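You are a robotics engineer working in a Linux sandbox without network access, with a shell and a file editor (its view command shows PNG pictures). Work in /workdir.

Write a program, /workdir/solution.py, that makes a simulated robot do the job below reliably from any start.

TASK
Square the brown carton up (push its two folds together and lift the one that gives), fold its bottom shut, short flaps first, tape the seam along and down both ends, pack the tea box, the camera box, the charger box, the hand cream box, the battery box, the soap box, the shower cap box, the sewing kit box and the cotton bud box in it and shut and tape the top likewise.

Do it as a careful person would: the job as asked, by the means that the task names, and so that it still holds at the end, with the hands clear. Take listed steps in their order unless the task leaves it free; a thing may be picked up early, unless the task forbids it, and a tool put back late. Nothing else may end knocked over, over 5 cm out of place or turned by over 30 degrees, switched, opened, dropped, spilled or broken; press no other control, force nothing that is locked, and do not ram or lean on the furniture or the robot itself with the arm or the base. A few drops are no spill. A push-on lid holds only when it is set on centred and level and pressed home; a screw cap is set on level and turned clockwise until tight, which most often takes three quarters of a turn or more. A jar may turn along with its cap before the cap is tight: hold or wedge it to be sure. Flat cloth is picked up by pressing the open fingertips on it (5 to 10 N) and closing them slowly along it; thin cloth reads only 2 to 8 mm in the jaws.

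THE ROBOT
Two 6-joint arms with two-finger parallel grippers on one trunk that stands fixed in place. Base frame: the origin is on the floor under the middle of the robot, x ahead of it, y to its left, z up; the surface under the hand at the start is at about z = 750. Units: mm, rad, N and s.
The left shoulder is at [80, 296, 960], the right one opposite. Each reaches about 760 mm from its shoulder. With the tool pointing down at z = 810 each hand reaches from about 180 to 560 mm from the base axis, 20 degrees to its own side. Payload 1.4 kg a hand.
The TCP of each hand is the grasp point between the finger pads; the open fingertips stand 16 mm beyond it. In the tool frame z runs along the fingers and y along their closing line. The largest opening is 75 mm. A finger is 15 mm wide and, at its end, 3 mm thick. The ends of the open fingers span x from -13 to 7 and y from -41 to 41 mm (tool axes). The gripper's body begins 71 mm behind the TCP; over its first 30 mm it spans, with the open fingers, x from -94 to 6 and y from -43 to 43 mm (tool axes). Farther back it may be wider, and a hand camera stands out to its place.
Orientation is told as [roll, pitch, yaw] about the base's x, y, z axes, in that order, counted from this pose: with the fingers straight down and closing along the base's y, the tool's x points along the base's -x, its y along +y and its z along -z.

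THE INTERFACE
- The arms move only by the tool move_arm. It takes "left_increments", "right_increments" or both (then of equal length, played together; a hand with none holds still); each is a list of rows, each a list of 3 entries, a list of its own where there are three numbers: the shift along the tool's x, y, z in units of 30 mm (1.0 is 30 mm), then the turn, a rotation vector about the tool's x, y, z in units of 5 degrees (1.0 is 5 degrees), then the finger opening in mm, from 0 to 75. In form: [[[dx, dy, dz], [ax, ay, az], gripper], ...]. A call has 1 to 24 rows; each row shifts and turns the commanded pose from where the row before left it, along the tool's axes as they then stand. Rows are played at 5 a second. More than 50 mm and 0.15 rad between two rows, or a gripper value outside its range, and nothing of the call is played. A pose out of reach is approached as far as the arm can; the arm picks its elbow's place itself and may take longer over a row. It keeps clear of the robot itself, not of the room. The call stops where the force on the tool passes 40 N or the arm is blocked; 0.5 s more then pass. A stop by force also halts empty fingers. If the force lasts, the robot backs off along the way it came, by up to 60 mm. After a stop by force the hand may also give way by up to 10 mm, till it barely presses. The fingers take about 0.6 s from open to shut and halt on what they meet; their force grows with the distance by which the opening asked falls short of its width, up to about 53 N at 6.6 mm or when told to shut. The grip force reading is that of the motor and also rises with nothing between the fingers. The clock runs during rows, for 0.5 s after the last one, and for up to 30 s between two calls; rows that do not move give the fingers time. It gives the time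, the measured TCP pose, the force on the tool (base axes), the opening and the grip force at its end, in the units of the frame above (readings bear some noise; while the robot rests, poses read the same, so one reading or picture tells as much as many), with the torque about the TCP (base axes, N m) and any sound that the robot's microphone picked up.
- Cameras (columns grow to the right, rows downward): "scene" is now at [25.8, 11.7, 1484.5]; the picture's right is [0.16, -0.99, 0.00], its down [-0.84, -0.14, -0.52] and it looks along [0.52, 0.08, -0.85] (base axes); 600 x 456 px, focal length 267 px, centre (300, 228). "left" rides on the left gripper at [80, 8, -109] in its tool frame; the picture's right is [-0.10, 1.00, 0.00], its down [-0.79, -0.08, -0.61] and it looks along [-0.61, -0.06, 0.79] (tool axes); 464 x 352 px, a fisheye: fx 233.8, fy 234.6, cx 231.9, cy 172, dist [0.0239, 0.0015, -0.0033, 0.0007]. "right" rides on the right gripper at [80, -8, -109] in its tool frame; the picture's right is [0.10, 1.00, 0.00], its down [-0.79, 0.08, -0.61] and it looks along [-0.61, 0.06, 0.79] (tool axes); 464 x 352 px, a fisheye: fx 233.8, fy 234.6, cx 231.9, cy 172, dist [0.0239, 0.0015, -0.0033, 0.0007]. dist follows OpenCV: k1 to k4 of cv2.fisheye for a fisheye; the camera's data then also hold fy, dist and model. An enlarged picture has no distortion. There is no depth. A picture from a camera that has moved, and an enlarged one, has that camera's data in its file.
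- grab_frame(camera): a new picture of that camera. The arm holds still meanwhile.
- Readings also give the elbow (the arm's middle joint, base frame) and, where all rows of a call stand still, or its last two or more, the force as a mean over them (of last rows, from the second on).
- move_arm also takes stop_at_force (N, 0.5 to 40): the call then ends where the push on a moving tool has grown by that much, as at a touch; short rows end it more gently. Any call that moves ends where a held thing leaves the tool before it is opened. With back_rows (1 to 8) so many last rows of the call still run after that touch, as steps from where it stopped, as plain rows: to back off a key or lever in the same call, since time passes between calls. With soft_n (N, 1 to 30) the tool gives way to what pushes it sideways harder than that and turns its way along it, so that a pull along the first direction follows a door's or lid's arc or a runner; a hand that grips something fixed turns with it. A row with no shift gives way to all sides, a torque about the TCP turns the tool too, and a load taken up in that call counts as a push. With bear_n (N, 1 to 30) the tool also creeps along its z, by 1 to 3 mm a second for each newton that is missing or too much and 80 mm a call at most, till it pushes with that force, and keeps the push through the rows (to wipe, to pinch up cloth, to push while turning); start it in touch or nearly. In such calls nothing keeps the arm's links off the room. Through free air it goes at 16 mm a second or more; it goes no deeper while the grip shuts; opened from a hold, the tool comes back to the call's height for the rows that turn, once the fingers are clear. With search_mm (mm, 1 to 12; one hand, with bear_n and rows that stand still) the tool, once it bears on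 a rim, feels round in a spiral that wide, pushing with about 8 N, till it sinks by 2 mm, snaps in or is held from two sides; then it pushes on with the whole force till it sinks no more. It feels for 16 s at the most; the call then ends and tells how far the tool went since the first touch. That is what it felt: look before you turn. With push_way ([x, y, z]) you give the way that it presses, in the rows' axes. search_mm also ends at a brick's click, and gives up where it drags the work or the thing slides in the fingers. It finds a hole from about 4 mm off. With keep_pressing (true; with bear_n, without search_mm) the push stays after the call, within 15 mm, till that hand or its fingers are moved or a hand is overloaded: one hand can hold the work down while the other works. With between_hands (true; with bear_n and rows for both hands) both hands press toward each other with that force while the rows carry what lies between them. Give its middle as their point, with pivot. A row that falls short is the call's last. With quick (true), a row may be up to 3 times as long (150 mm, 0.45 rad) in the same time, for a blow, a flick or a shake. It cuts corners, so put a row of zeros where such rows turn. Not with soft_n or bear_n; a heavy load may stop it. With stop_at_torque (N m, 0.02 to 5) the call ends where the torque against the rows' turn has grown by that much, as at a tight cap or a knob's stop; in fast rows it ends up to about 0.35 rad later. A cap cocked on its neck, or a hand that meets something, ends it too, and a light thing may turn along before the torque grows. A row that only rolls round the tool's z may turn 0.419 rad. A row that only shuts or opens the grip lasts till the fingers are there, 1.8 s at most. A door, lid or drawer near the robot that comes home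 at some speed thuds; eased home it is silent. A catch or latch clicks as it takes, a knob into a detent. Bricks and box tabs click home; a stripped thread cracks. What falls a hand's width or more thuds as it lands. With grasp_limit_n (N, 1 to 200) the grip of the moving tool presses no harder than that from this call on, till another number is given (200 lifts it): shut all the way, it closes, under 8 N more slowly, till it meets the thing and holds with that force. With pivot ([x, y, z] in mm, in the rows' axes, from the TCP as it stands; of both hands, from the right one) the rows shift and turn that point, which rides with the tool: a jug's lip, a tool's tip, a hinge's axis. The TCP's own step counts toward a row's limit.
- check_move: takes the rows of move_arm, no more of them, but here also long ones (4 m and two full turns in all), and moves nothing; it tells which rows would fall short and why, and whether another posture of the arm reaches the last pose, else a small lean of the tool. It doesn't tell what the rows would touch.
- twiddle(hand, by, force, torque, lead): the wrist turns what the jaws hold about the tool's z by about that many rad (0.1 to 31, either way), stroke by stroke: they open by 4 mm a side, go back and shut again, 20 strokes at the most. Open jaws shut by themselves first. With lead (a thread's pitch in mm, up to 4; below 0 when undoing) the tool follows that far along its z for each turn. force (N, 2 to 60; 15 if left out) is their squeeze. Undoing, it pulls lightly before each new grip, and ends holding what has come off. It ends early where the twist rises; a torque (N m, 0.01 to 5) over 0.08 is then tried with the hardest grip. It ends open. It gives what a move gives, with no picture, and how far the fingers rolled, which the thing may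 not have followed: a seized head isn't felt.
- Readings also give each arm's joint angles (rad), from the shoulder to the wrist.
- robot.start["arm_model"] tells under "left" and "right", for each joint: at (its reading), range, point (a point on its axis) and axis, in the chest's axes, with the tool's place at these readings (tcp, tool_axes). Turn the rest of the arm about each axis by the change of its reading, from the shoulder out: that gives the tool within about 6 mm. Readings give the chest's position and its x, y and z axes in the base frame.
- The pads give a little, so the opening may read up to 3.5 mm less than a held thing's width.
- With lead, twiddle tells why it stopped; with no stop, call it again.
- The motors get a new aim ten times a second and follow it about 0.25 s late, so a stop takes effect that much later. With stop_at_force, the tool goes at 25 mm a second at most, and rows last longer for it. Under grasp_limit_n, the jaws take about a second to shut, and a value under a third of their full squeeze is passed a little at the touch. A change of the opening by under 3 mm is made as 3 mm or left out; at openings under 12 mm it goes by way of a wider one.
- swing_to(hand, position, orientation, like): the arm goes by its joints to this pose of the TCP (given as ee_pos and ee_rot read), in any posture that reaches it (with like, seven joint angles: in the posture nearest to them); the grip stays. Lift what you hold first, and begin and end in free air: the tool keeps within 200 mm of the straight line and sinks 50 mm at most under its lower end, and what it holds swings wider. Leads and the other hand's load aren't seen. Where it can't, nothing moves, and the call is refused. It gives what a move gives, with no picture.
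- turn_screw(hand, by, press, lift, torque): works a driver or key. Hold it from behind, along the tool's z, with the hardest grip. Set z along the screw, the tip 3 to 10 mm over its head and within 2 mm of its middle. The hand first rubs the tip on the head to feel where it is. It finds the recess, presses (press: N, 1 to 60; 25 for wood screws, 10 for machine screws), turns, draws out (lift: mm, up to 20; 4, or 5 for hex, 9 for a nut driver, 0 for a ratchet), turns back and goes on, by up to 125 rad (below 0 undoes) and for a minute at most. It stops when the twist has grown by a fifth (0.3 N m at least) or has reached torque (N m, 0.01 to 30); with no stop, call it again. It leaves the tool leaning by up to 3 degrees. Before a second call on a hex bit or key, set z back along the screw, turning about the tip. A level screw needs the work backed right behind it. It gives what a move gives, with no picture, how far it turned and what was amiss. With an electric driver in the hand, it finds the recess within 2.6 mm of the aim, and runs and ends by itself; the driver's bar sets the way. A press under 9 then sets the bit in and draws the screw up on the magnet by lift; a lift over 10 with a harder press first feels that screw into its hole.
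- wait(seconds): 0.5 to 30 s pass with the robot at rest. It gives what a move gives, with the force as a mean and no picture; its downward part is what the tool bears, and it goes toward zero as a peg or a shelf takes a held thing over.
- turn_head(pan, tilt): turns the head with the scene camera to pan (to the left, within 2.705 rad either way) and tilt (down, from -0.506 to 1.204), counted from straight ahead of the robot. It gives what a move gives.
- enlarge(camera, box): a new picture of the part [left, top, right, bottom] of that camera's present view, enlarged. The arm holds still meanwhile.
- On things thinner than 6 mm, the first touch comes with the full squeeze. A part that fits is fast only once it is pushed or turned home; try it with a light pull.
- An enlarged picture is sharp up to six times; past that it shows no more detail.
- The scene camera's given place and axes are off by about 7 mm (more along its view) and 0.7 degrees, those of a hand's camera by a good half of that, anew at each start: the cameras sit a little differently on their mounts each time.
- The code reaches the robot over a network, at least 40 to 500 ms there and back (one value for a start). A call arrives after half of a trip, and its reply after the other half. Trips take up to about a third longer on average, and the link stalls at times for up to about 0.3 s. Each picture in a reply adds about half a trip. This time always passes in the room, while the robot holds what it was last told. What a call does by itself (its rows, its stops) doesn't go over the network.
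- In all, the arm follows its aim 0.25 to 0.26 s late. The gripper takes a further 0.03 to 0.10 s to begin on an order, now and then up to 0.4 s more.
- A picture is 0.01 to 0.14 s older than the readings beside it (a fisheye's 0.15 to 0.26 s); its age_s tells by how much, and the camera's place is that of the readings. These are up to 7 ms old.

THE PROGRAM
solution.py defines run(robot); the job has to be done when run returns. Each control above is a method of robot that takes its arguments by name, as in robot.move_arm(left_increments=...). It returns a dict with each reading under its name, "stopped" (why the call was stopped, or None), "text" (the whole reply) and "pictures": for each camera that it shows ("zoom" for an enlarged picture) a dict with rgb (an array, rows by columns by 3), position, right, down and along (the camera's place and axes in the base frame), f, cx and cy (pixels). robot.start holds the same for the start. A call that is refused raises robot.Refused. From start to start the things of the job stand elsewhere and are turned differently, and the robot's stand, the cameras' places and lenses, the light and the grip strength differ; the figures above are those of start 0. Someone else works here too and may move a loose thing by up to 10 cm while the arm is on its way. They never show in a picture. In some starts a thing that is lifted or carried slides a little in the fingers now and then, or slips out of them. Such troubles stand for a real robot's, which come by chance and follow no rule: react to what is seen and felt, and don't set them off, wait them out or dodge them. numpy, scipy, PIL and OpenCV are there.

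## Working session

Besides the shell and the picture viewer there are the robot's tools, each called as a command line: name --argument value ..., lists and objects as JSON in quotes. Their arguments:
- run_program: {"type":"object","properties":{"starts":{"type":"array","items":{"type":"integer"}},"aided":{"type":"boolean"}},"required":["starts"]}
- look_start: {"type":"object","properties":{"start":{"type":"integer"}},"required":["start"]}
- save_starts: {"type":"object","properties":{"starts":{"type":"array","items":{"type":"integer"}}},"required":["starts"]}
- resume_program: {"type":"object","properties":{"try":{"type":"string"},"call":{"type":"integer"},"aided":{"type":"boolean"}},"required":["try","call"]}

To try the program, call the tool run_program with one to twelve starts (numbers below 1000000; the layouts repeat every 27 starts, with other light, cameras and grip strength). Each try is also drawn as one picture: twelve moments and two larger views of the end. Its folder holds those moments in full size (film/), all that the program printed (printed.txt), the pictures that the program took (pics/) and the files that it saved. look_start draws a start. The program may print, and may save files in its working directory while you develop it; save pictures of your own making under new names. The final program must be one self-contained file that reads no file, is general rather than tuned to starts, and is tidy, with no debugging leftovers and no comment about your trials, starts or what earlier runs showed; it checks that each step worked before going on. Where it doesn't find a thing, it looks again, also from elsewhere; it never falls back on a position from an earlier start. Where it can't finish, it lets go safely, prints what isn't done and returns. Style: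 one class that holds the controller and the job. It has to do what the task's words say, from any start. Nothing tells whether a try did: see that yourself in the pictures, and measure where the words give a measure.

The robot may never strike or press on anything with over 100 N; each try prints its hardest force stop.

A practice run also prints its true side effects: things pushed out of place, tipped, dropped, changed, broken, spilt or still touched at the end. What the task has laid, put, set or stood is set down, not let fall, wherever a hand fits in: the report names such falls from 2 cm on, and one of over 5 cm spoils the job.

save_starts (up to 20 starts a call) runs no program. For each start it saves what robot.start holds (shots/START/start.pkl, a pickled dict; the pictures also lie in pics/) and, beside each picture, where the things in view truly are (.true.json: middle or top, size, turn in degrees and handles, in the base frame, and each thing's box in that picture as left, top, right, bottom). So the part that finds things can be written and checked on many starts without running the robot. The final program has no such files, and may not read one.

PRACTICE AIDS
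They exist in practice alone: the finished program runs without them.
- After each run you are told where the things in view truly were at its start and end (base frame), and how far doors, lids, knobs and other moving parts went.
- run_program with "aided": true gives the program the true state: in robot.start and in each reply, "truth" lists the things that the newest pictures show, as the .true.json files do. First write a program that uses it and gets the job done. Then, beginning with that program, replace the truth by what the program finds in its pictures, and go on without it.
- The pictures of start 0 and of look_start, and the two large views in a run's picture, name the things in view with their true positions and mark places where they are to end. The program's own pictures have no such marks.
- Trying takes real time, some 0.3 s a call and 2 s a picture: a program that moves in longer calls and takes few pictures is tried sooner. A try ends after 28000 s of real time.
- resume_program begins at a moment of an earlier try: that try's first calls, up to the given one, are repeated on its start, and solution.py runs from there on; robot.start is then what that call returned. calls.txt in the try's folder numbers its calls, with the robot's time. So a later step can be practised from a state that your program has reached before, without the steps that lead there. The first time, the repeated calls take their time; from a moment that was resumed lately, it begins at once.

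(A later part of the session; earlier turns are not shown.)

```bash
cd /workdir; cat src/a_head.py; cat src/b_motion.py
```

```text
"""Square up a flat carton, tape its bottom, pack nine boxes in it and tape its top."""
import re

import cv2
import numpy as np
from scipy.optimize import least_squares
from scipy.spatial.transform import Rotation

LEFT, RIGHT = HANDS = ('left', 'right')
SIDE = {LEFT: 1, RIGHT: -1}
X, Y, Z = np.eye(3)
ZERO = np.zeros(3)

# The arms: link lengths, joint ranges, joint stiffness (N mm per rad) and frictional lag (rad).
UPPER, FORE, CRANK = 264.0, np.hypot(245, 60), np.arctan2(60, 245)
LOW = np.array([-2.58, -1.536, 0.035, -1.536, 0.035, -2.059])
HIGH = np.array([3.02, 2.059, 3.054, 1.536, 3.107, 2.059])
STIFFNESS = np.array([80, 80, 80, 10, 10, 10]) * 1000.0
LAG = np.radians([0.25, 0.66, 0.6, 0.55, 0.45, 0.43])
TIP = np.array([0, 0, 17.0])
TABLE = 750.0


def vec(*parts):
    return np.array(parts, float)


def unit(v):
    return v / np.linalg.norm(v, axis=-1, keepdims=True)


def norm(v):
    return np.linalg.norm(v, axis=-1)


def sin(degrees):
    return np.sin(np.radians(degrees))


def cos(degrees):
    return np.cos(np.radians(degrees))


def heading(degrees):
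    return vec(cos(degrees), sin(degrees), 0)


def bearing(v):
    return np.degrees(np.arctan2(v[1], v[0]))


def wrap(degrees, period=360):
    return (degrees + period / 2) % period - period / 2


def turn(axis, degrees):
    cross = np.cross(np.eye(3), axis)
    return np.eye(3) + np.multiply.outer(sin(degrees), cross) + np.multiply.outer(1 - cos(degrees), cross @ cross)


def rotvec(R):
    return Rotation.from_matrix(R).as_rotvec()


def tool_axes(fingers, camera):
    """Tool axes from the way the fingers point and the side that the hand camera is on."""
    z = unit(fingers)
    x = unit(camera - z * (z @ camera))
    return np.c_[x, np.cross(z, x), z]


def arm_base(hand):
    return vec(60.2, 300 * SIDE[hand], 960.1)


def forward(hand, q):
    """Joint angles to TCP and tool axes."""
    q = np.moveaxis(np.asarray(q, float), -1, 0)
    side = SIDE[hand]
    swing, fore, pitch = -side * q[0], q[1] + q[2] - CRANK, q[1] + q[2] + q[3] - np.pi / 2
    out = 20 + UPPER * np.sin(q[1]) + FORE * np.sin(fore) + 74 * np.cos(pitch)
    up = UPPER * np.cos(q[1]) + FORE * np.cos(fore) - 74 * np.sin(pitch)
    wrist = turn(Z, np.degrees(swing)) @ turn(Y, np.degrees(pitch)) @ turn(Z, side * (np.degrees(q[4]) - 90))
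    R = wrist @ np.c_[-Z, Y, X] @ turn(Z, -side * np.degrees(q[5]))
    centre = arm_base(hand) + np.stack([out * np.cos(swing), out * np.sin(swing), up], -1)
    return centre + R @ vec(44, 0, 166.3), R


def inverse(hand, p, R):
    """TCP and tool axes to joint angles, with the margin to the nearest limit (below 0: out of reach)."""
    side = SIDE[hand]
    w = p - R @ vec(44, 0, 166.3) - arm_base(hand)
    swing = np.arctan2(w[..., 1], w[..., 0])
    c, s = np.cos(swing), np.sin(swing)
    (xr, xt, xz), (zr, zt, zz) = [(a[..., 0] * c + a[..., 1] * s, a[..., 1] * c - a[..., 0] * s, a[..., 2])
                                  for a in (R[..., 0], R[..., 2])]
    yaw, pitch = np.arcsin(np.clip(zt, -1, 1)), np.arctan2(-zz, zr)
    roll = np.arctan2(xt * np.cos(yaw) - (xr * np.cos(pitch) - xz * np.sin(pitch)) * np.sin(yaw),
                      -xr * np.sin(pitch) - xz * np.cos(pitch))
    out = np.hypot(w[..., 0], w[..., 1]) - 20 - 74 * np.cos(pitch)
    up = w[..., 2] + 74 * np.sin(pitch)
    span = np.hypot(out, up)
    bend = np.arccos(np.clip((span ** 2 - UPPER ** 2 - FORE ** 2) / (2 * UPPER * FORE), -1, 1))
    shoulder = np.arctan2(out, up) - np.arctan2(FORE * np.sin(bend), UPPER + FORE * np.cos(bend))
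    wrist = (pitch - shoulder - bend - CRANK + 1.5 * np.pi) % (2 * np.pi) - np.pi
    q = np.stack([-side * swing, shoulder, bend + CRANK, wrist, np.pi / 2 + side * yaw, -side * roll], -1)
    return q, np.minimum(np.minimum(q - LOW, HIGH - q).min(-1), (UPPER + FORE - span) / 100)


def give(hand, q, force, point):
    """How far the soft joints must be sent beyond q for the tool to exert a force at a point of it."""
    p, R = forward(hand, q[:, None] + np.r_[np.zeros((1, 6)), np.eye(6)] * 1e-4)
    at = p + R @ point
    return ((at[:, 1:] - at[:, :1]) * force[..., None, :]).sum(-1) / 1e-4 / STIFFNESS


_STEPS = np.arange(-72, 73, 6.0)
LEANS = np.stack(np.meshgrid(_STEPS, _STEPS, _STEPS), -1).reshape(-1, 3)
LEANS = LEANS[norm(LEANS) < 75]
LEAN_AXES = Rotation.from_rotvec(LEANS, degrees=True).as_matrix()


def within_reach(hand, points, R, cost=(1, 1, 1), margin=0.06):
    """R, turned as little as lets the fingertips reach all the points (cost weighs the tool's axes)."""
    points = np.reshape(points, (-1, 1, 3))
    if inverse(hand, points[:, 0] - R @ TIP, np.broadcast_to(R, (len(points), 3, 3)))[1].min() >= margin:
        return R
    options = R @ LEAN_AXES
    room = inverse(hand, points - options @ TIP, options[None])[1].min(0)
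    return options[np.argmin(norm(LEANS * cost) + 2000 * np.maximum(margin - room, 0))]


def way(p=None, R=None, grip=None, force=ZERO):
    """A waypoint of the TCP; None keeps what was. force is what the tool is to exert there."""
    return p, R, grip, force


def tip_way(p, R, grip=None, force=ZERO):
    return p - R @ TIP, R, grip, force


def loose_way(hand, p, R, grip=None):
    """A waypoint in free air: the tool may lean about its fingertips to get there."""
    return tip_way(p + R @ TIP, within_reach(hand, p + R @ TIP, R), grip)


class Packer:
    """The controller and the job. A step that cannot be done raises RuntimeError."""

    def __init__(self, robot):
        self.robot = robot
        self.reading = robot.start
        self.sounds = []
        self.offset = {hand: np.zeros(6) for hand in HANDS}
        self.trim = {hand: np.zeros(6) for hand in HANDS}
        self.drift = {hand: np.zeros(6) for hand in HANDS}
        self.contact = {hand: TIP for hand in HANDS}
        self.load = {hand: (0.0, ZERO) for hand in HANDS}
        self.sent = {hand: self.read_pose(hand) for hand in HANDS}
        self.want = {hand: way(*self.pose(hand), min(75.0, self.opening(hand))) for hand in HANDS}

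    # ---------------------------------------------------------------- readings

    def call(self, control, **arguments):
        reply = getattr(self.robot, control)(**arguments)
        if 'left_ee_pos' in reply:
            self.reading = reply
        self.sounds += [line for line in reply['text'].split('\n') if line.startswith('heard')]
        return reply

    def read_pose(self, hand):
        R = Rotation.from_euler('xyz', self.reading[hand + '_ee_rot']).as_matrix() @ np.diag([-1.0, 1, -1])
        return vec(*self.reading[hand + '_ee_pos']), R

    def joints(self, hand):
        return inverse(hand, *self.read_pose(hand))[0] + self.offset[hand]

    def pose(self, hand):
        return forward(hand, self.joints(hand))

    def opening(self, hand):
        return self.reading[hand + '_opening']

    # ---------------------------------------------------------------- motion

    def filled(self, hand, path):
        ways = [self.want[hand]]
        for step in path if isinstance(path, list) else [path]:
            ways.append(tuple(old if new is None else new for old, new in zip(ways[-1], step)))
        return ways

    def move(self, step=30, by_joints=False, fragile=False, pressing=False, **paths):
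        """Takes the hands through their waypoints together."""
        ways = {hand: self.filled(hand, path) for hand, path in paths.items()}
        rows = {hand: [] for hand in ways}
        for i in range(1, max(map(len, ways.values()))):
            legs = {hand: (w[min(i - 1, len(w) - 1)], w[min(i, len(w) - 1)]) for hand, w in ways.items()}
            count = 1
            for hand, (a, b) in legs.items():
                p, R = forward(hand, self.leg(hand, a, b, 16, by_joints))
                angle = norm(rotvec(R[1:] @ R[:-1].transpose(0, 2, 1))).max()
                count = max(count, 16 * norm(np.diff(p, axis=0)).max() / step, 16 * angle / min(0.13, step / 130),
                            norm(b[3] - a[3]) / 4, 4 * (abs(b[2] - a[2]) > 2))
            count = int(np.ceil(count - 0.01))
            for hand, (a, b) in legs.items():
                q = self.leg(hand, a, b, count, by_joints)
                rows[hand] += [(q[k], b[2], a[3] + (b[3] - a[3]) * k / count) for k in range(1, count + 1)]
        self.play(rows, fragile, pressing)

    def swing(self, step=42, **paths):
        self.move(step, by_joints=True, **paths)

    @staticmethod
    def leg(hand, a, b, count, by_joints):
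        share = np.linspace(0, 1, count + 1)[:, None]
        if by_joints:
            q, margin = inverse(hand, np.array([a[0], b[0]]), np.array([a[1], b[1]]))
            q = q[0] + share * (q[1] - q[0])
        else:
            R = a[1] @ Rotation.from_rotvec(share * rotvec(a[1].T @ b[1])).as_matrix()
            q, margin = inverse(hand, a[0] + share * (b[0] - a[0]), R)
        if margin[1:].min() < min(margin[0], 0) - 0.06:
            raise RuntimeError(f'the {hand} hand cannot reach {np.round(b[0])}')
        return np.clip(q, LOW, HIGH)

    def aims(self, hand, rows):
        """The poses to command for rows of (joints, grip, force), allowing for softness and friction."""
        q = np.array([row[0] for row in rows])
        weight, centre = self.load[hand]
        extra = give(hand, q, np.array([row[2] for row in rows]), self.contact[hand])
        extra += give(hand, q, weight * Z, centre) + self.trim[hand] - self.offset[hand]
        last = inverse(hand, *self.want[hand][:2])[0]
        for i, now in enumerate(q):
            self.drift[hand] = np.clip(self.drift[hand] + (now - last) / 0.003, -1, 1)
            extra[i] += LAG * self.drift[hand]
            last = now
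        return list(zip(*forward(hand, np.clip(q + extra, LOW + 0.003, HIGH - 0.003))))

    def play(self, rows, fragile, pressing):
        """Sends rows to the arms. A lost grip ends it only if fragile, a jolt only if not pressing."""
        total = len(next(iter(rows.values())))
        done = stops = 0
        while done < total:
            part = {hand: rows[hand][done:done + 20] for hand in rows}
            aims = {hand: self.aims(hand, part[hand]) for hand in part}
            steps, source = self.increments(aims, part)
            for first in range(0, len(source), 24):
                reply = self.call('move_arm', **{hand + '_increments': steps[hand][first:first + 24] for hand in part})
                short = re.findall(r'(left|right) hand out of reach.*?row (\d+).*?short by ([\d.]+) mm', reply['text'])
                halt = re.search(r'row (\d+)', reply['stopped'] or '')
                row = int(halt[1]) if halt else int(short[0][1]) if short else 24
                last = source[min(first + row, len(source)) - 1]
                if short or reply['stopped']:
                    break
            for hand in part:
                q, grip, force = part[hand][last]
                self.want[hand] = (*forward(hand, q), grip, force)
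                self.sent[hand] = aims[hand][last]
            done += last + 1
            if reply['stopped']:
                stops += 1
                self.sent = {hand: self.read_pose(hand) for hand in HANDS}
                harmless = not fragile if 'left the tool' in reply['stopped'] else pressing and 'force' in reply['stopped']
                if stops > 3 or not harmless:
                    self.halt(reply['stopped'].split(';')[0])
                for hand in HANDS:
                    rows.setdefault(hand, [(inverse(hand, *self.want[hand][:2])[0], *self.want[hand][2:])] * total)
                done -= 1
            elif short:
                for hand, _, _ in short:
                    extra = inverse(hand, *self.sent[hand])[0] - part[hand][last][0]
                    self.sent[hand] = forward(hand, self.joints(hand) + extra)
                if max(float(gap) for _, _, gap in short) > 25:
                    self.halt('a hand could not get there')

    def halt(self, reason):
        for hand in HANDS:
            self.want[hand] = way(*self.pose(hand), self.want[hand][2])
        raise RuntimeError(reason)

    def increments(self, aims, rows):
        """Commanded poses as rows of move_arm, split where too long, and the pose that each row leads to."""
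        steps, source, last = {hand: [] for hand in aims}, [], dict(self.sent)
        for i in range(len(next(iter(aims.values())))):
            gaps = {hand: (aims[hand][i][0] - last[hand][0], rotvec(last[hand][1].T @ aims[hand][i][1]))
                    for hand in aims}
            count = int(max(max(norm(shift) / 49, norm(spin) / 0.148) for shift, spin in gaps.values())) + 1
            source += [i] * count
            for hand, (shift, spin) in gaps.items():
                for k in range(count):
                    R = last[hand][1] @ Rotation.from_rotvec(spin * k / count).as_matrix()
                    steps[hand].append([(R.T @ shift / count / 30).tolist(),
                                        (np.degrees(spin) / count / 5).tolist(), float(rows[hand][i][1])])
                last[hand] = aims[hand][i]
        return steps, source

    def settle(self, hand, tolerance=3.0):
        """Trims the command of a hand in free air until it reads where it is wanted."""
        for _ in range(3):
            p, R = self.pose(hand)
            if norm(p + R @ self.contact[hand] - self.want[hand][0] - self.want[hand][1] @ self.contact[hand]) < tolerance:
                return
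            miss = inverse(hand, *self.want[hand][:2])[0] - self.joints(hand)
            self.trim[hand] = np.clip(self.trim[hand] + 0.9 * miss, -0.08, 0.08)
            self.move(**{hand: way()})

    def shifted(self, hand, shift, grip=None):
        return way(self.want[hand][0] + shift, None, grip)


    def withdrawn(self, hand, distance):
        p, R = self.want[hand][:2]
        return loose_way(hand, p - distance * R[:, 2], R)

    def relax(self):
        """Takes the strain out of both arms: they are to stay where they are."""
        self.move(**{hand: way(*self.pose(hand)) for hand in HANDS})
```

```bash
cd /workdir; cat src/d_job.py; cat dev/d.py; cat dev/e1.py; cat solution.py | head -30; cat dry.py; cat show.sh
```

```text
    # ---------------------------------------------------------------- the carton's frame

    def set_frame(self, origin, yaw):
        """u runs to the right along the carton, v away from the robot."""
        self.origin, self.yaw, self.u, self.v = origin, yaw, heading(yaw - 90), heading(yaw)

    def at(self, a, b, z):
        return self.origin + a * self.u + b * self.v + z * Z

    def both(self, make, *stages):
        """Paths for the two hands from make(hand, *stage)."""
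        return {hand: [make(hand, *stage) for stage in stages] for hand in HANDS}

    def park(self, *hands):
        """Takes hands up and aside, out of the head camera's view of the work."""
        paths = {}
        for hand in hands or HANDS:
            R = tool_axes(heading(SIDE[hand] * 10) * 0.3 - Z, -X)
            paths[hand] = way(vec(310, 340 * SIDE[hand], 1040), R)
        self.swing(**paths)

    # ---------------------------------------------------------------- the tape gun

    def shift_gun(self, grip, yaw, to_grip, to_yaw):
        """Lifts the lying gun by its handle and lays it down elsewhere."""
        R, to_R = (tool_axes(-Z, -heading(angle)) for angle in (yaw, to_yaw))
        self.swing(right=loose_way(RIGHT, grip + 90 * Z, R, 60))
        self.move(right=way(grip + 50 * Z, R))
        self.settle(RIGHT)
        self.move(15, right=[way(grip), way(grip=0)])
        self.load[RIGHT] = (5.0, vec(-54, 15, 0))
        self.move(15, right=[way(grip + 25 * Z), way(to_grip + 25 * Z, to_R), way(to_grip)])
        self.load[RIGHT] = (0.0, ZERO)
        self.move(right=[way(), way(grip=60), way(to_grip + 50 * Z), loose_way(RIGHT, to_grip + 110 * Z, to_R)])

    # ---------------------------------------------------------------- squaring

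    def drag_flat(self, origin, yaw):
        """Slides the flat carton to another place under two fingertips."""
        spots = {LEFT: -70, RIGHT: 220}
        ends = {hand: (self.at(a, -20, 8), origin + a * heading(yaw - 90) - 20 * heading(yaw) + 8 * Z)
                for hand, a in spots.items()}
        paths = {}
        for hand, (p, q) in ends.items():
            R = within_reach(hand, [p + 80 * Z, q + 80 * Z], tool_axes(-Z, arm_base(hand) - p), margin=0.12)
            pull = 3 * unit(q - p) - 6 * Z
            paths[hand] = [tip_way(p + 80 * Z, R, 0), tip_way(p + 10 * Z, R), tip_way(p, R, 0, -6 * Z),
                           tip_way(p, R, 0, pull), tip_way(q, R, 0, pull), tip_way(q, R, 0, -4 * Z),
                           tip_way(q, R), tip_way(q + 80 * Z, R)]
        self.swing(**{hand: path[0] for hand, path in paths.items()})
        self.move(**{hand: path[1] for hand, path in paths.items()})
        self.move(12, pressing=True, **{hand: path[2:] for hand, path in paths.items()})

    def at_fold(self, hand, a, z, force, lean):
        """The edge of the upper fingertip at a fold of the flat carton."""
        inward, grip = self.u * SIDE[hand], 0 if hand == LEFT else 10
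        R = tool_axes(inward * sin(lean) - Z * cos(lean) + 0.35 * self.v, -self.v)
        edge = TIP - Y * SIDE[hand] * (3 + grip / 2)
        return way(self.at(a, -10, z + (6 + grip) * sin(lean)) - R @ edge, R, grip, force)

    def square_up(self, left_lean=40, right_lean=37):
        """Pushes the folds together, lifts the right one and takes it well past upright."""
        u = self.u

        def left(a, z, force=ZERO, more=0):
            return self.at_fold(LEFT, a, z, force, left_lean + more)

        def right(a, z, force=ZERO, more=0):
            return self.at_fold(RIGHT, a, z, force, right_lean + more)

        def arc(angle, push):
            return right(120 + 170 * cos(angle), 170 * sin(angle) - 6, -push * (u * cos(angle) + Z * sin(angle)),
                         -angle / 10)

        self.swing(left=left(-140, 90), right=right(310, 90))
        self.move(left=left(-138, 25), right=right(308, 25))
        self.move(8, pressing=True, left=left(-132, 0, -8 * Z), right=right(304, 0, -2 * Z))
        self.move(8, pressing=True, right=right(278, 0, -5 * u - 2 * Z))
        self.show()
        self.origin = self.origin - 12 * u
        self.move(10, pressing=True, left=left(-120, 0, 11 * u - 8 * Z), right=right(290, 0, -14 * u - 2 * Z))
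        self.show()
        stages = ((14, 17), (30, 14), (55, 8), (80, 6), (98, 6))
        self.move(10, pressing=True, right=[arc(*stage) for stage in stages],
                  left=[left(-120, 0, max(push * cos(angle) - 3, 0) * u - 8 * Z, angle / 10) for angle, push in stages])
        self.move(left=[left(-140, 70, more=10), left(-280, 170)])
        self.move(10, right=[arc(115, 7), arc(135, 7), arc(120, 3), arc(105, 3), arc(90, 3), right(210, 215, more=-9)])

    # ---------------------------------------------------------------- turning the carton

    def on_short_flap(self, hand, edge, yaw, tilt, pitch, grip=None, back=0, lift=0, shear=90):
        """A pinch on the near short flap of the carton tilted up about its far edge on the table."""
        ahead, u = heading(yaw), heading(yaw - 90)
        along, across = ahead * cos(tilt) - Z * sin(tilt), ahead * sin(tilt) + Z * cos(tilt)
        flap = u * cos(shear) + across * sin(shear)
        fingers = along * cos(pitch) - flap * sin(pitch)
        p = edge + (3 + lift) * Z - SIDE[hand] * 121 * u + 92 * flap - (251 if pitch > 0 else 240) * along - back * fingers
        return way(p, tool_axes(fingers, -flap), grip)

    def stand_up(self, to_centre, to_yaw):
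        """Takes the lying carton by its near short flaps and stands it on its far end."""
        start, yaw, shear = self.at(0, 135, 0), self.yaw, self.shear
        end = to_centre - 86 * heading(to_yaw)
        half, half_yaw = 0.65 * start + 0.35 * end, to_yaw / 4
        pinch = self.on_short_flap
        self.swing(left=pinch(LEFT, start + 120 * Z, yaw, 0, 40, 75, 60, 0, shear))
        self.move(left=[pinch(LEFT, start, yaw, 0, 20, 75, 55, 0, shear), pinch(LEFT, start, yaw, 0, 15, 75, 0, 0, shear),
                        way(grip=0)])
        self.note_('pinched')
        self.move(15, left=[pinch(LEFT, start, yaw, 10, 15, 0, 0, 0, 85), pinch(LEFT, (start + half) / 2, yaw, 30, 15),
                            pinch(LEFT, half, half_yaw, 50, 15)])
        self.note_('50')
        self.swing(right=pinch(RIGHT, half, half_yaw, 50, -35, 75, 60))
        self.move(right=[pinch(RIGHT, half, half_yaw, 50, -35), way(grip=0)])
        self.note_('right')
        self.move(left=[way(grip=24), pinch(LEFT, half, half_yaw, 50, -35), way(grip=0)])
        self.note_('regrasped')
        self.move(15, **self.both(pinch, (0.6 * half + 0.4 * end, to_yaw / 3, 66, -35, 0, 0, 8),
                                  (end + 15 * Y, to_yaw / 2, 84, -35, 0, 0, 8), (end, to_yaw, 93, -35, 0, 0, 8),
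                                  (end, to_yaw, 90, -35, 0, 0, -3)))
        self.relax()
        self.set_frame(to_centre + 182.6 * Z, to_yaw)

    def bent(self, hand, end, *folds):
        """The path that folds the upright short flap at one end, pinched by a hand, inward by these angles."""
        p, R = self.want[hand][:2]
        hinge = np.r_[p[:2], self.origin[2]]
        turns = [turn(self.v, fold * SIDE[end]) for fold in folds]
        return [way(hinge + Q @ (p - hinge), Q @ R) for Q in turns]

    # ---------------------------------------------------------------- folding

    def crease(self, end):
        self.move(15, right=self.bent(RIGHT, end, 15, 30, 52, 25))
        self.move(right=[way(grip=40), self.withdrawn(RIGHT, 75)])

    def crease_left(self):
        R = tool_axes(self.v * sin(35) - Z * cos(35), -self.v)
        p = self.at(-121, 6, 68)
        self.swing(right=loose_way(RIGHT, p + 65 * Z - 30 * self.v, R, 60))
        self.move(right=[way(p, R), way(grip=0)])
        self.crease(LEFT)

    def fingertip(self, hand, a, b, z, lean, grip=None, force=ZERO):
        """A fingertip over the carton, the hand leaning out over its own end."""
        inward = self.u * SIDE[hand]
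        if hand == LEFT:
            return tip_way(self.at(a, b, z), tool_axes(inward * sin(lean) - Z * cos(lean), -Z), grip, force)
        R = tool_axes(inward * sin(lean) - Z * cos(lean) + 0.45 * self.v, -self.v)
        return tip_way(self.at(a, b, z), within_reach(hand, self.at(a, b, z), R), grip, force)

    def bar(self, a, z, lean=36):
        """The right hand with the slope of its fingers about level, to press the short flaps down."""
        R = turn(self.u, 6) @ tool_axes(-self.u * sin(lean) - Z * cos(lean), -self.u)
        return tip_way(self.at(a, -24, z), within_reach(RIGHT, self.at(a, -24, z), R, (1, 3, 2), 0.04), 0)

    def fold_short_flaps(self):
        self.swing(right=self.bar(10, 125, 45))
        for stage in ((10, 90, 45), (-10, 50, 42), (-35, 0), (-38, -35)):
            self.move(15, right=self.bar(*stage))
            self.note_('right')
        self.move(right=[self.bar(-35, 40), self.bar(-35, 115), self.bar(-120, 115)])
        for stage in ((-115, 85, 34), (-90, 55, 30), (-56, 25, 27), (-52, -8)):
            self.move(15, right=self.bar(*stage))
            self.note_('left')

    def on_long_flap(self, side, fold, grip=None, back=0):
        """The left hand at the left end of the back (side 1) or front (-1) long flap."""
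        flap, pitch = Z * cos(fold) - side * self.v * sin(fold), 32 if side > 0 else 22
        fingers = self.u * cos(pitch) - flap * sin(pitch)
        return way(self.at(-110, 84 * side, 4) + 52 * flap - back * fingers, tool_axes(fingers, -flap), grip)

    def fold_long_flaps(self):
        pinch, tip = self.on_long_flap, self.fingertip
        self.swing(left=pinch(1, 0, 60, 70))
        self.move(left=[pinch(1, 0), way(grip=0)])
        self.move(12, left=[pinch(1, fold) for fold in (15, 30, 48)])
        self.note_('back 48')
        self.move(right=[self.bar(-40, 70), self.bar(0, 130)])
        self.move(12, left=pinch(1, 66))
        self.swing(right=tip(RIGHT, 85, 30, 120, 25, 0))
        self.move(15, right=[tip(RIGHT, 70, 30, 60, 25), tip(RIGHT, 70, 30, 30, 25)])
        self.move(left=[way(grip=14), pinch(1, 66, back=55)])
        self.move(12, right=tip(RIGHT, 70, 30, 7, 25, 0, -7 * Z))
        self.note_('back flat')
        self.move(left=[pinch(-1, 0, 60, 70), pinch(-1, 0), way(grip=0)])
        self.move(12, left=[pinch(-1, fold) for fold in (15, 30, 45, 60, 76)])
        self.note_('front')
        self.move(left=[way(grip=14), pinch(-1, 76, back=60)])
        self.swing(left=self.straddle(-35, 120, a=-130))
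        self.move(left=self.straddle(-42, 75))
        self.note_('ready')
        self.move(12, left=[self.straddle(-45 + 50 * sin(fold), 4 + 55 * cos(fold)) for fold in (15, 35, 55, 72)]
                  + [self.straddle(0, 7, -12)])
        self.move(right=[tip(RIGHT, 70, 30, 7, 25), tip(RIGHT, 75, 25, 50, 25), tip(RIGHT, 160, -40, 130, 25)])

    def straddle(self, b, z, force=0, a=-75):
        """The left hand's open fingertips, one for each long flap."""
        R = tool_axes(self.u * sin(35) - Z * cos(35), -self.u)
        return tip_way(self.at(a, b, z), within_reach(LEFT, self.at(a, b, z), R, (2, 1, 2), 0.04), 75, force * Z)
import pickle, glob, time, os
np.set_printoptions(precision=1,suppress=True,linewidth=200)
class Dev(Packer):
    def __init__(s,robot,resume=None,old=None):
        s.T={}; s.n=0; s.cam=None
        Packer.__init__(s,robot)
        s.note(robot.start)
        if resume:
            s.__dict__.update(pickle.load(open(glob.glob(f'/workdir/runs/{resume[0]:03d}_*{resume[2] if len(resume)>2 else ""}/ck_{resume[1]}.pkl')[0],'rb')))
        if old:
            cmd,grip,mem,s.n,s.T=pickle.load(open(glob.glob(f'/workdir/runs/{old[0]:03d}_*/ck_{old[1]}.pkl')[0],'rb')); s.cam=mem.get('cam')
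            s.sent={h:tuple(cmd[h][:2]) for h in HANDS}; s.want={h:way(*cmd[h][:2],grip[h]) for h in HANDS}
    def note(s,r):
        for t in r.get('truth') or []: s.T[t['name']]=t
        if 'scene' in r.get('pictures',{}): s.cam={k:v for k,v in r['pictures']['scene'].items() if k!='rgb'}
    def call(s,c,**a):
        r=Packer.call(s,c,**a); s.n+=1; s.note(r)
        if r.get('stopped'): print('STOP',s.n,r['stopped'][:110])
        for l in r['text'].split('\n'):
            if not l.startswith(('t:','left_','right_','chest','head pan','heard','left joints','right joints','stopped','stops so')) and c=='move_arm' and l.strip(): print('TEXT',s.n,l[:200])
        return r
    def ck(s,tag=''):
        pickle.dump({k:v for k,v in s.__dict__.items() if k not in('robot','reading')},open(f'ck_{s.n}.pkl','wb')); print('--ck',s.n,tag,'t',s.reading['t'])
    def brief(s):
        for h in HANDS:
            p,R=s.pose(h); c,C=s.want[h][:2]; d=p+R@s.contact[h]-s.origin; e=p+R@s.contact[h]-c-C@s.contact[h]; A=np.c_[s.u,s.v,Z]
            if abs(d@s.u)<260: print(f'{h[0]} tip={(d@A).round()} err={(e@A).round()} op={s.opening(h)}',end=' ')
        print()
    def show(s,*hs,tag=''):
        for h in hs or HANDS:
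            p,R=s.pose(h); c,C=s.want[h][:2]
            print(f"{tag} {h[0]} p={p} err={p-c} {np.degrees(rotvec(R@C.T))} F={s.reading[h+'_wrist_force']} op={s.opening(h)}")
    def pic(s,c='scene'): return s.call('grab_frame',camera=c)['pictures'][c]
    def zo(s,P,w=130):
        from vis import proj
        if s.cam is None: s.pic()
        u=np.clip(proj(s.cam,P),[w,w*.76],[600-w,456-w*.76]); s.T={k:v for k,v in s.T.items() if 'carton' not in k}
        s.call('enlarge',camera='scene',box=[int(b) for b in(u[0]-w,u[1]-w*.76,u[0]+w,u[1]+w*.76)]); s.ang()
    def ang(s):
        print('   ',{''.join(w[0] for w in n.replace('brown carton ','').replace('back','Back').split()):round(t['now']) for n,t in sorted(s.T.items()) if 'now' in t}, [s.T['brown carton'][k] for k in('centre','yaw','tilt')] if 'brown carton' in s.T else None,[x[7:] for x in s.sounds]); s.sounds=[]

    # ---- truth in place of vision
    def fresh(s,P=None,w=150):
        s.T={k:v for k,v in s.T.items() if 'carton' not in k}
        if P is None: s.pic()
        else:
            from vis import proj
            if s.cam is None: s.pic()
            u=np.clip(proj(s.cam,P),[w,w*.76],[600-w,456-w*.76]); s.call('enlarge',camera='scene',box=[int(b) for b in(u[0]-w,u[1]-w*.76,u[0]+w,u[1]+w*.76)])
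    def tcarton(s):
        """front wall centre, axes (u, toward top flaps, inward), shear"""
        T={k.replace('brown carton','').strip():t for k,t in s.T.items() if 'carton' in k}
        def res(x):
            R=Rotation.from_rotvec(x[3:6]).as_matrix(); t=vec(cos(x[6]*50),0,sin(x[6]*50)); A=vec(-120,0,2); B=vec(120,0,2); n=vec(t[2],0,-t[0])
            W={'front':ZERO,'right':B+85*t+1.8*n,'left':A+85*t-1.8*n,'back':(A+B)/2+170*t+vec(0,0,1.8+6*cos(x[6]*50)**8)}; out=[]; w=lambda p:x[:3]*100+R@p
            for k,e in T.items():
                p=k.split()
                if k=='': out.append(w(ZERO)-e['centre'])
                elif k=='inside': out.append(w(vec(0,-45,86))-e['top'])
                elif p[1]=='wall':
                    out+=[w(W[p[0]])-e['centre'],.7*(w({'right':B,'left':A+170*t,'back':B+170*t}[p[0]])-e['pivot'])]
                else: out.append(w(W[p[0]]+Y*(1 if p[1]=='top' else -1)*(46.6 if p[0] in('left','right') else 51))-e['pivot'])
                if 'axis' in e:
                    d={'wall':Y,'front':X,'back':X,'left':t,'right':t}['wall' if p[1]=='wall' else p[0]]; out.append(60*np.cross(R@d,e['axis']))
                if 'yaw' in e: out.append([60*sin(bearing(R[:,0])-e['yaw'])])
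                if k.endswith('wall') and 'now' in e: out.append([3*(x[6]*50-(180-e['now'] if p[0]=='back' else e['now']))])
            return np.concatenate(out)
        best=min((least_squares(res,np.r_[4.5,-1,8.5,rotvec(turn(Z,-90)@turn(X,-a)),b]) for a,b in((0,.04),(0,1.5),(90,1.7),(180,1.8),(270,1.8))),key=lambda r:r.cost); x=best.x
        return x[:3]*100,Rotation.from_rotvec(x[3:6]).as_matrix(),x[6]*50,len(T)
    def where(s,P=None,w=150,tag=''):
        s.fresh(P,w); o,R,sh,n=s.tcarton(); c=o+R@vec(85*cos(sh),0,86*sin(sh))
        print(f'  {tag} carton mid={c} yaw={bearing(R[:,0])+90:.0f} phi={np.degrees(np.arctan2(-R[2,1],R[2,2]))%360:.0f} roll={np.degrees(R[2,0]):.0f} shear={sh:.0f} n={n}',end=''); s.ang2(); return o,R,sh,c
    def ang2(s):
        print('',{''.join(w[0] for w in n.replace('brown carton ','').replace('back','Back').split()[:2]):round(t['now']) for n,t in sorted(s.T.items()) if 'now' in t and 'flap' in n and abs(t['now'])>3},[x[7:] for x in s.sounds]); s.sounds=[]
    def see_lying(s):
        o,R,sh,c=s.where(); up=R[2,2]>0
        if not up: o=o+R@vec(170*cos(sh),0,172*sin(sh))
        s.set_frame(vec(o[0],o[1],TABLE),bearing(R[:,0])+90); s.shear=sh if up else 180-sh
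    def see_standing(s):
        o,R,sh,c=s.where(); s.set_frame(c+46.6*Z,bearing(R[:,0])+90); s.shear=sh
    def see_gun(s):
        s.T.pop('blue tape gun',0); s.pic(); t=s.T['blue tape gun']; print('  gun',t['centre'],t['yaw'],t['tilt'])
        return vec(*t['handles'][0][:2],TABLE+30)+48*heading(t['yaw']),t['yaw']
    def note_(s,tag):
        if not getattr(s,'quiet',0): s.brief(); s.where(s.origin if s.origin[2]>800 else None,130,tag=tag); s.ck()
def run(robot):
    s=Dev(robot,resume=(67,46))
    s.move(left=s.fingertip(LEFT,-300,20,130,50))
    s.crease_left(); s.note_('creased'); s.see_standing(); s.ck()
    s.fold_short_flaps()
    s.fold_long_flaps(); s.note_('shut')
import sys, traceback
sys.path.insert(0, '/workdir/dev')
_log = open('log.txt', 'w', buffering=1)
_G = {'__name__': 'exp'}
for _f in "tmp/all.py dev/d.py dev/e1.py".split():
    _src = open('/workdir/' + _f).read()
    open('src_' + _f.split('/')[-1], 'w').write(_src)
    exec(compile(_src, _f, 'exec'), _G)
def run(robot):
    out = sys.stdout
    sys.stdout = _log
    try:
        _G['run'](robot)
    except Exception:
        traceback.print_exc(file=_log); print(traceback.format_exc()[-600:], file=out)
    sys.stdout = out
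"""kinematic dry run of the loader's files (no physics): finds unreachable poses"""
import sys,os,re,pickle,numpy as np
sys.path.insert(0,'/workdir/dev'); os.makedirs('/workdir/tmp/dry',exist_ok=True); os.chdir('/workdir/tmp/dry')
G={'__name__':'exp'}
os.system('cd /workdir; cat src/*.py > tmp/all.py')
for f in re.search(r'in "(.*)"\.split',open('/workdir/solution.py').read()).group(1).split(): exec(compile(open('/workdir/'+f).read(),f,'exec'),G)
class R:
    start=pickle.load(open(f'/workdir/shots/{sys.argv[1] if len(sys.argv)>1 else 1}/start.pkl','rb'))
    def __getattr__(s,n): return lambda **k: dict(s.start,stopped=None,text='',truth=[],pictures=dict(s.start['pictures'],zoom=s.start['pictures']['scene']))
D=G['Dev']; rp=D.read_pose; D.read_pose=lambda s,h: s.sent[h] if hasattr(s,'sent') else rp(s,h)
D.tcarton=lambda s:(0,0,90)
D.show=D.ang=D.ck=D.settle=D.where=D.note_=D.see_standing=lambda *a,**k:None
def sl(s):
    s.set_frame(G['vec'](495,-100,750),0); s.shear=72
D.see_lying=sl; D.see_gun=lambda s:(G['vec'](443,-480,780),2)
pl=D.play
def play(s,rows,*a,**k):
    for h in rows:
        q=np.array([r[0] for r in rows[h]]); p,R=G['forward'](h,q); m=G['inverse'](h,p,R)[1]; c=p+R@[88,0,-118]
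        if m.min()<.03: print('  tight',sys._getframe(2).f_code.co_name,sys._getframe(2).f_lineno,h,round(m.min(),2),p[m.argmin()],np.degrees(q[m.argmin()]).round())
        b=(c[:,0]<182)&(c[:,2]<900)
        if b.any(): print('  body',sys._getframe(2).f_code.co_name,sys._getframe(2).f_lineno,h,c[b][0])
    return pl(s,rows,*a,**k)
D.play=play
wr=G['within_reach']
def wr2(h,P,R,*a,**k):
    Q=wr(h,P,R,*a,**k); d=np.degrees(G['rotvec'](R.T@Q))
    if np.linalg.norm(d)>7: print('  lean',sys._getframe(1).f_code.co_name,sys._getframe(2).f_lineno,h,d.round())
    return Q
G['within_reach']=wr2
G['run'](R()); print('dry ok')
#!/bin/sh
# show.sh [skip] [cols] [scale]
cd /workdir; d=$(./last.sh); grep -v ^reach $d/log.txt | cut -c1-240; python3 mont.py tmp/a.png ${2:-4} ${3:-0.6} $(ls $d/pics/*.png | tail -n +$((${1:-0}+1)))
```

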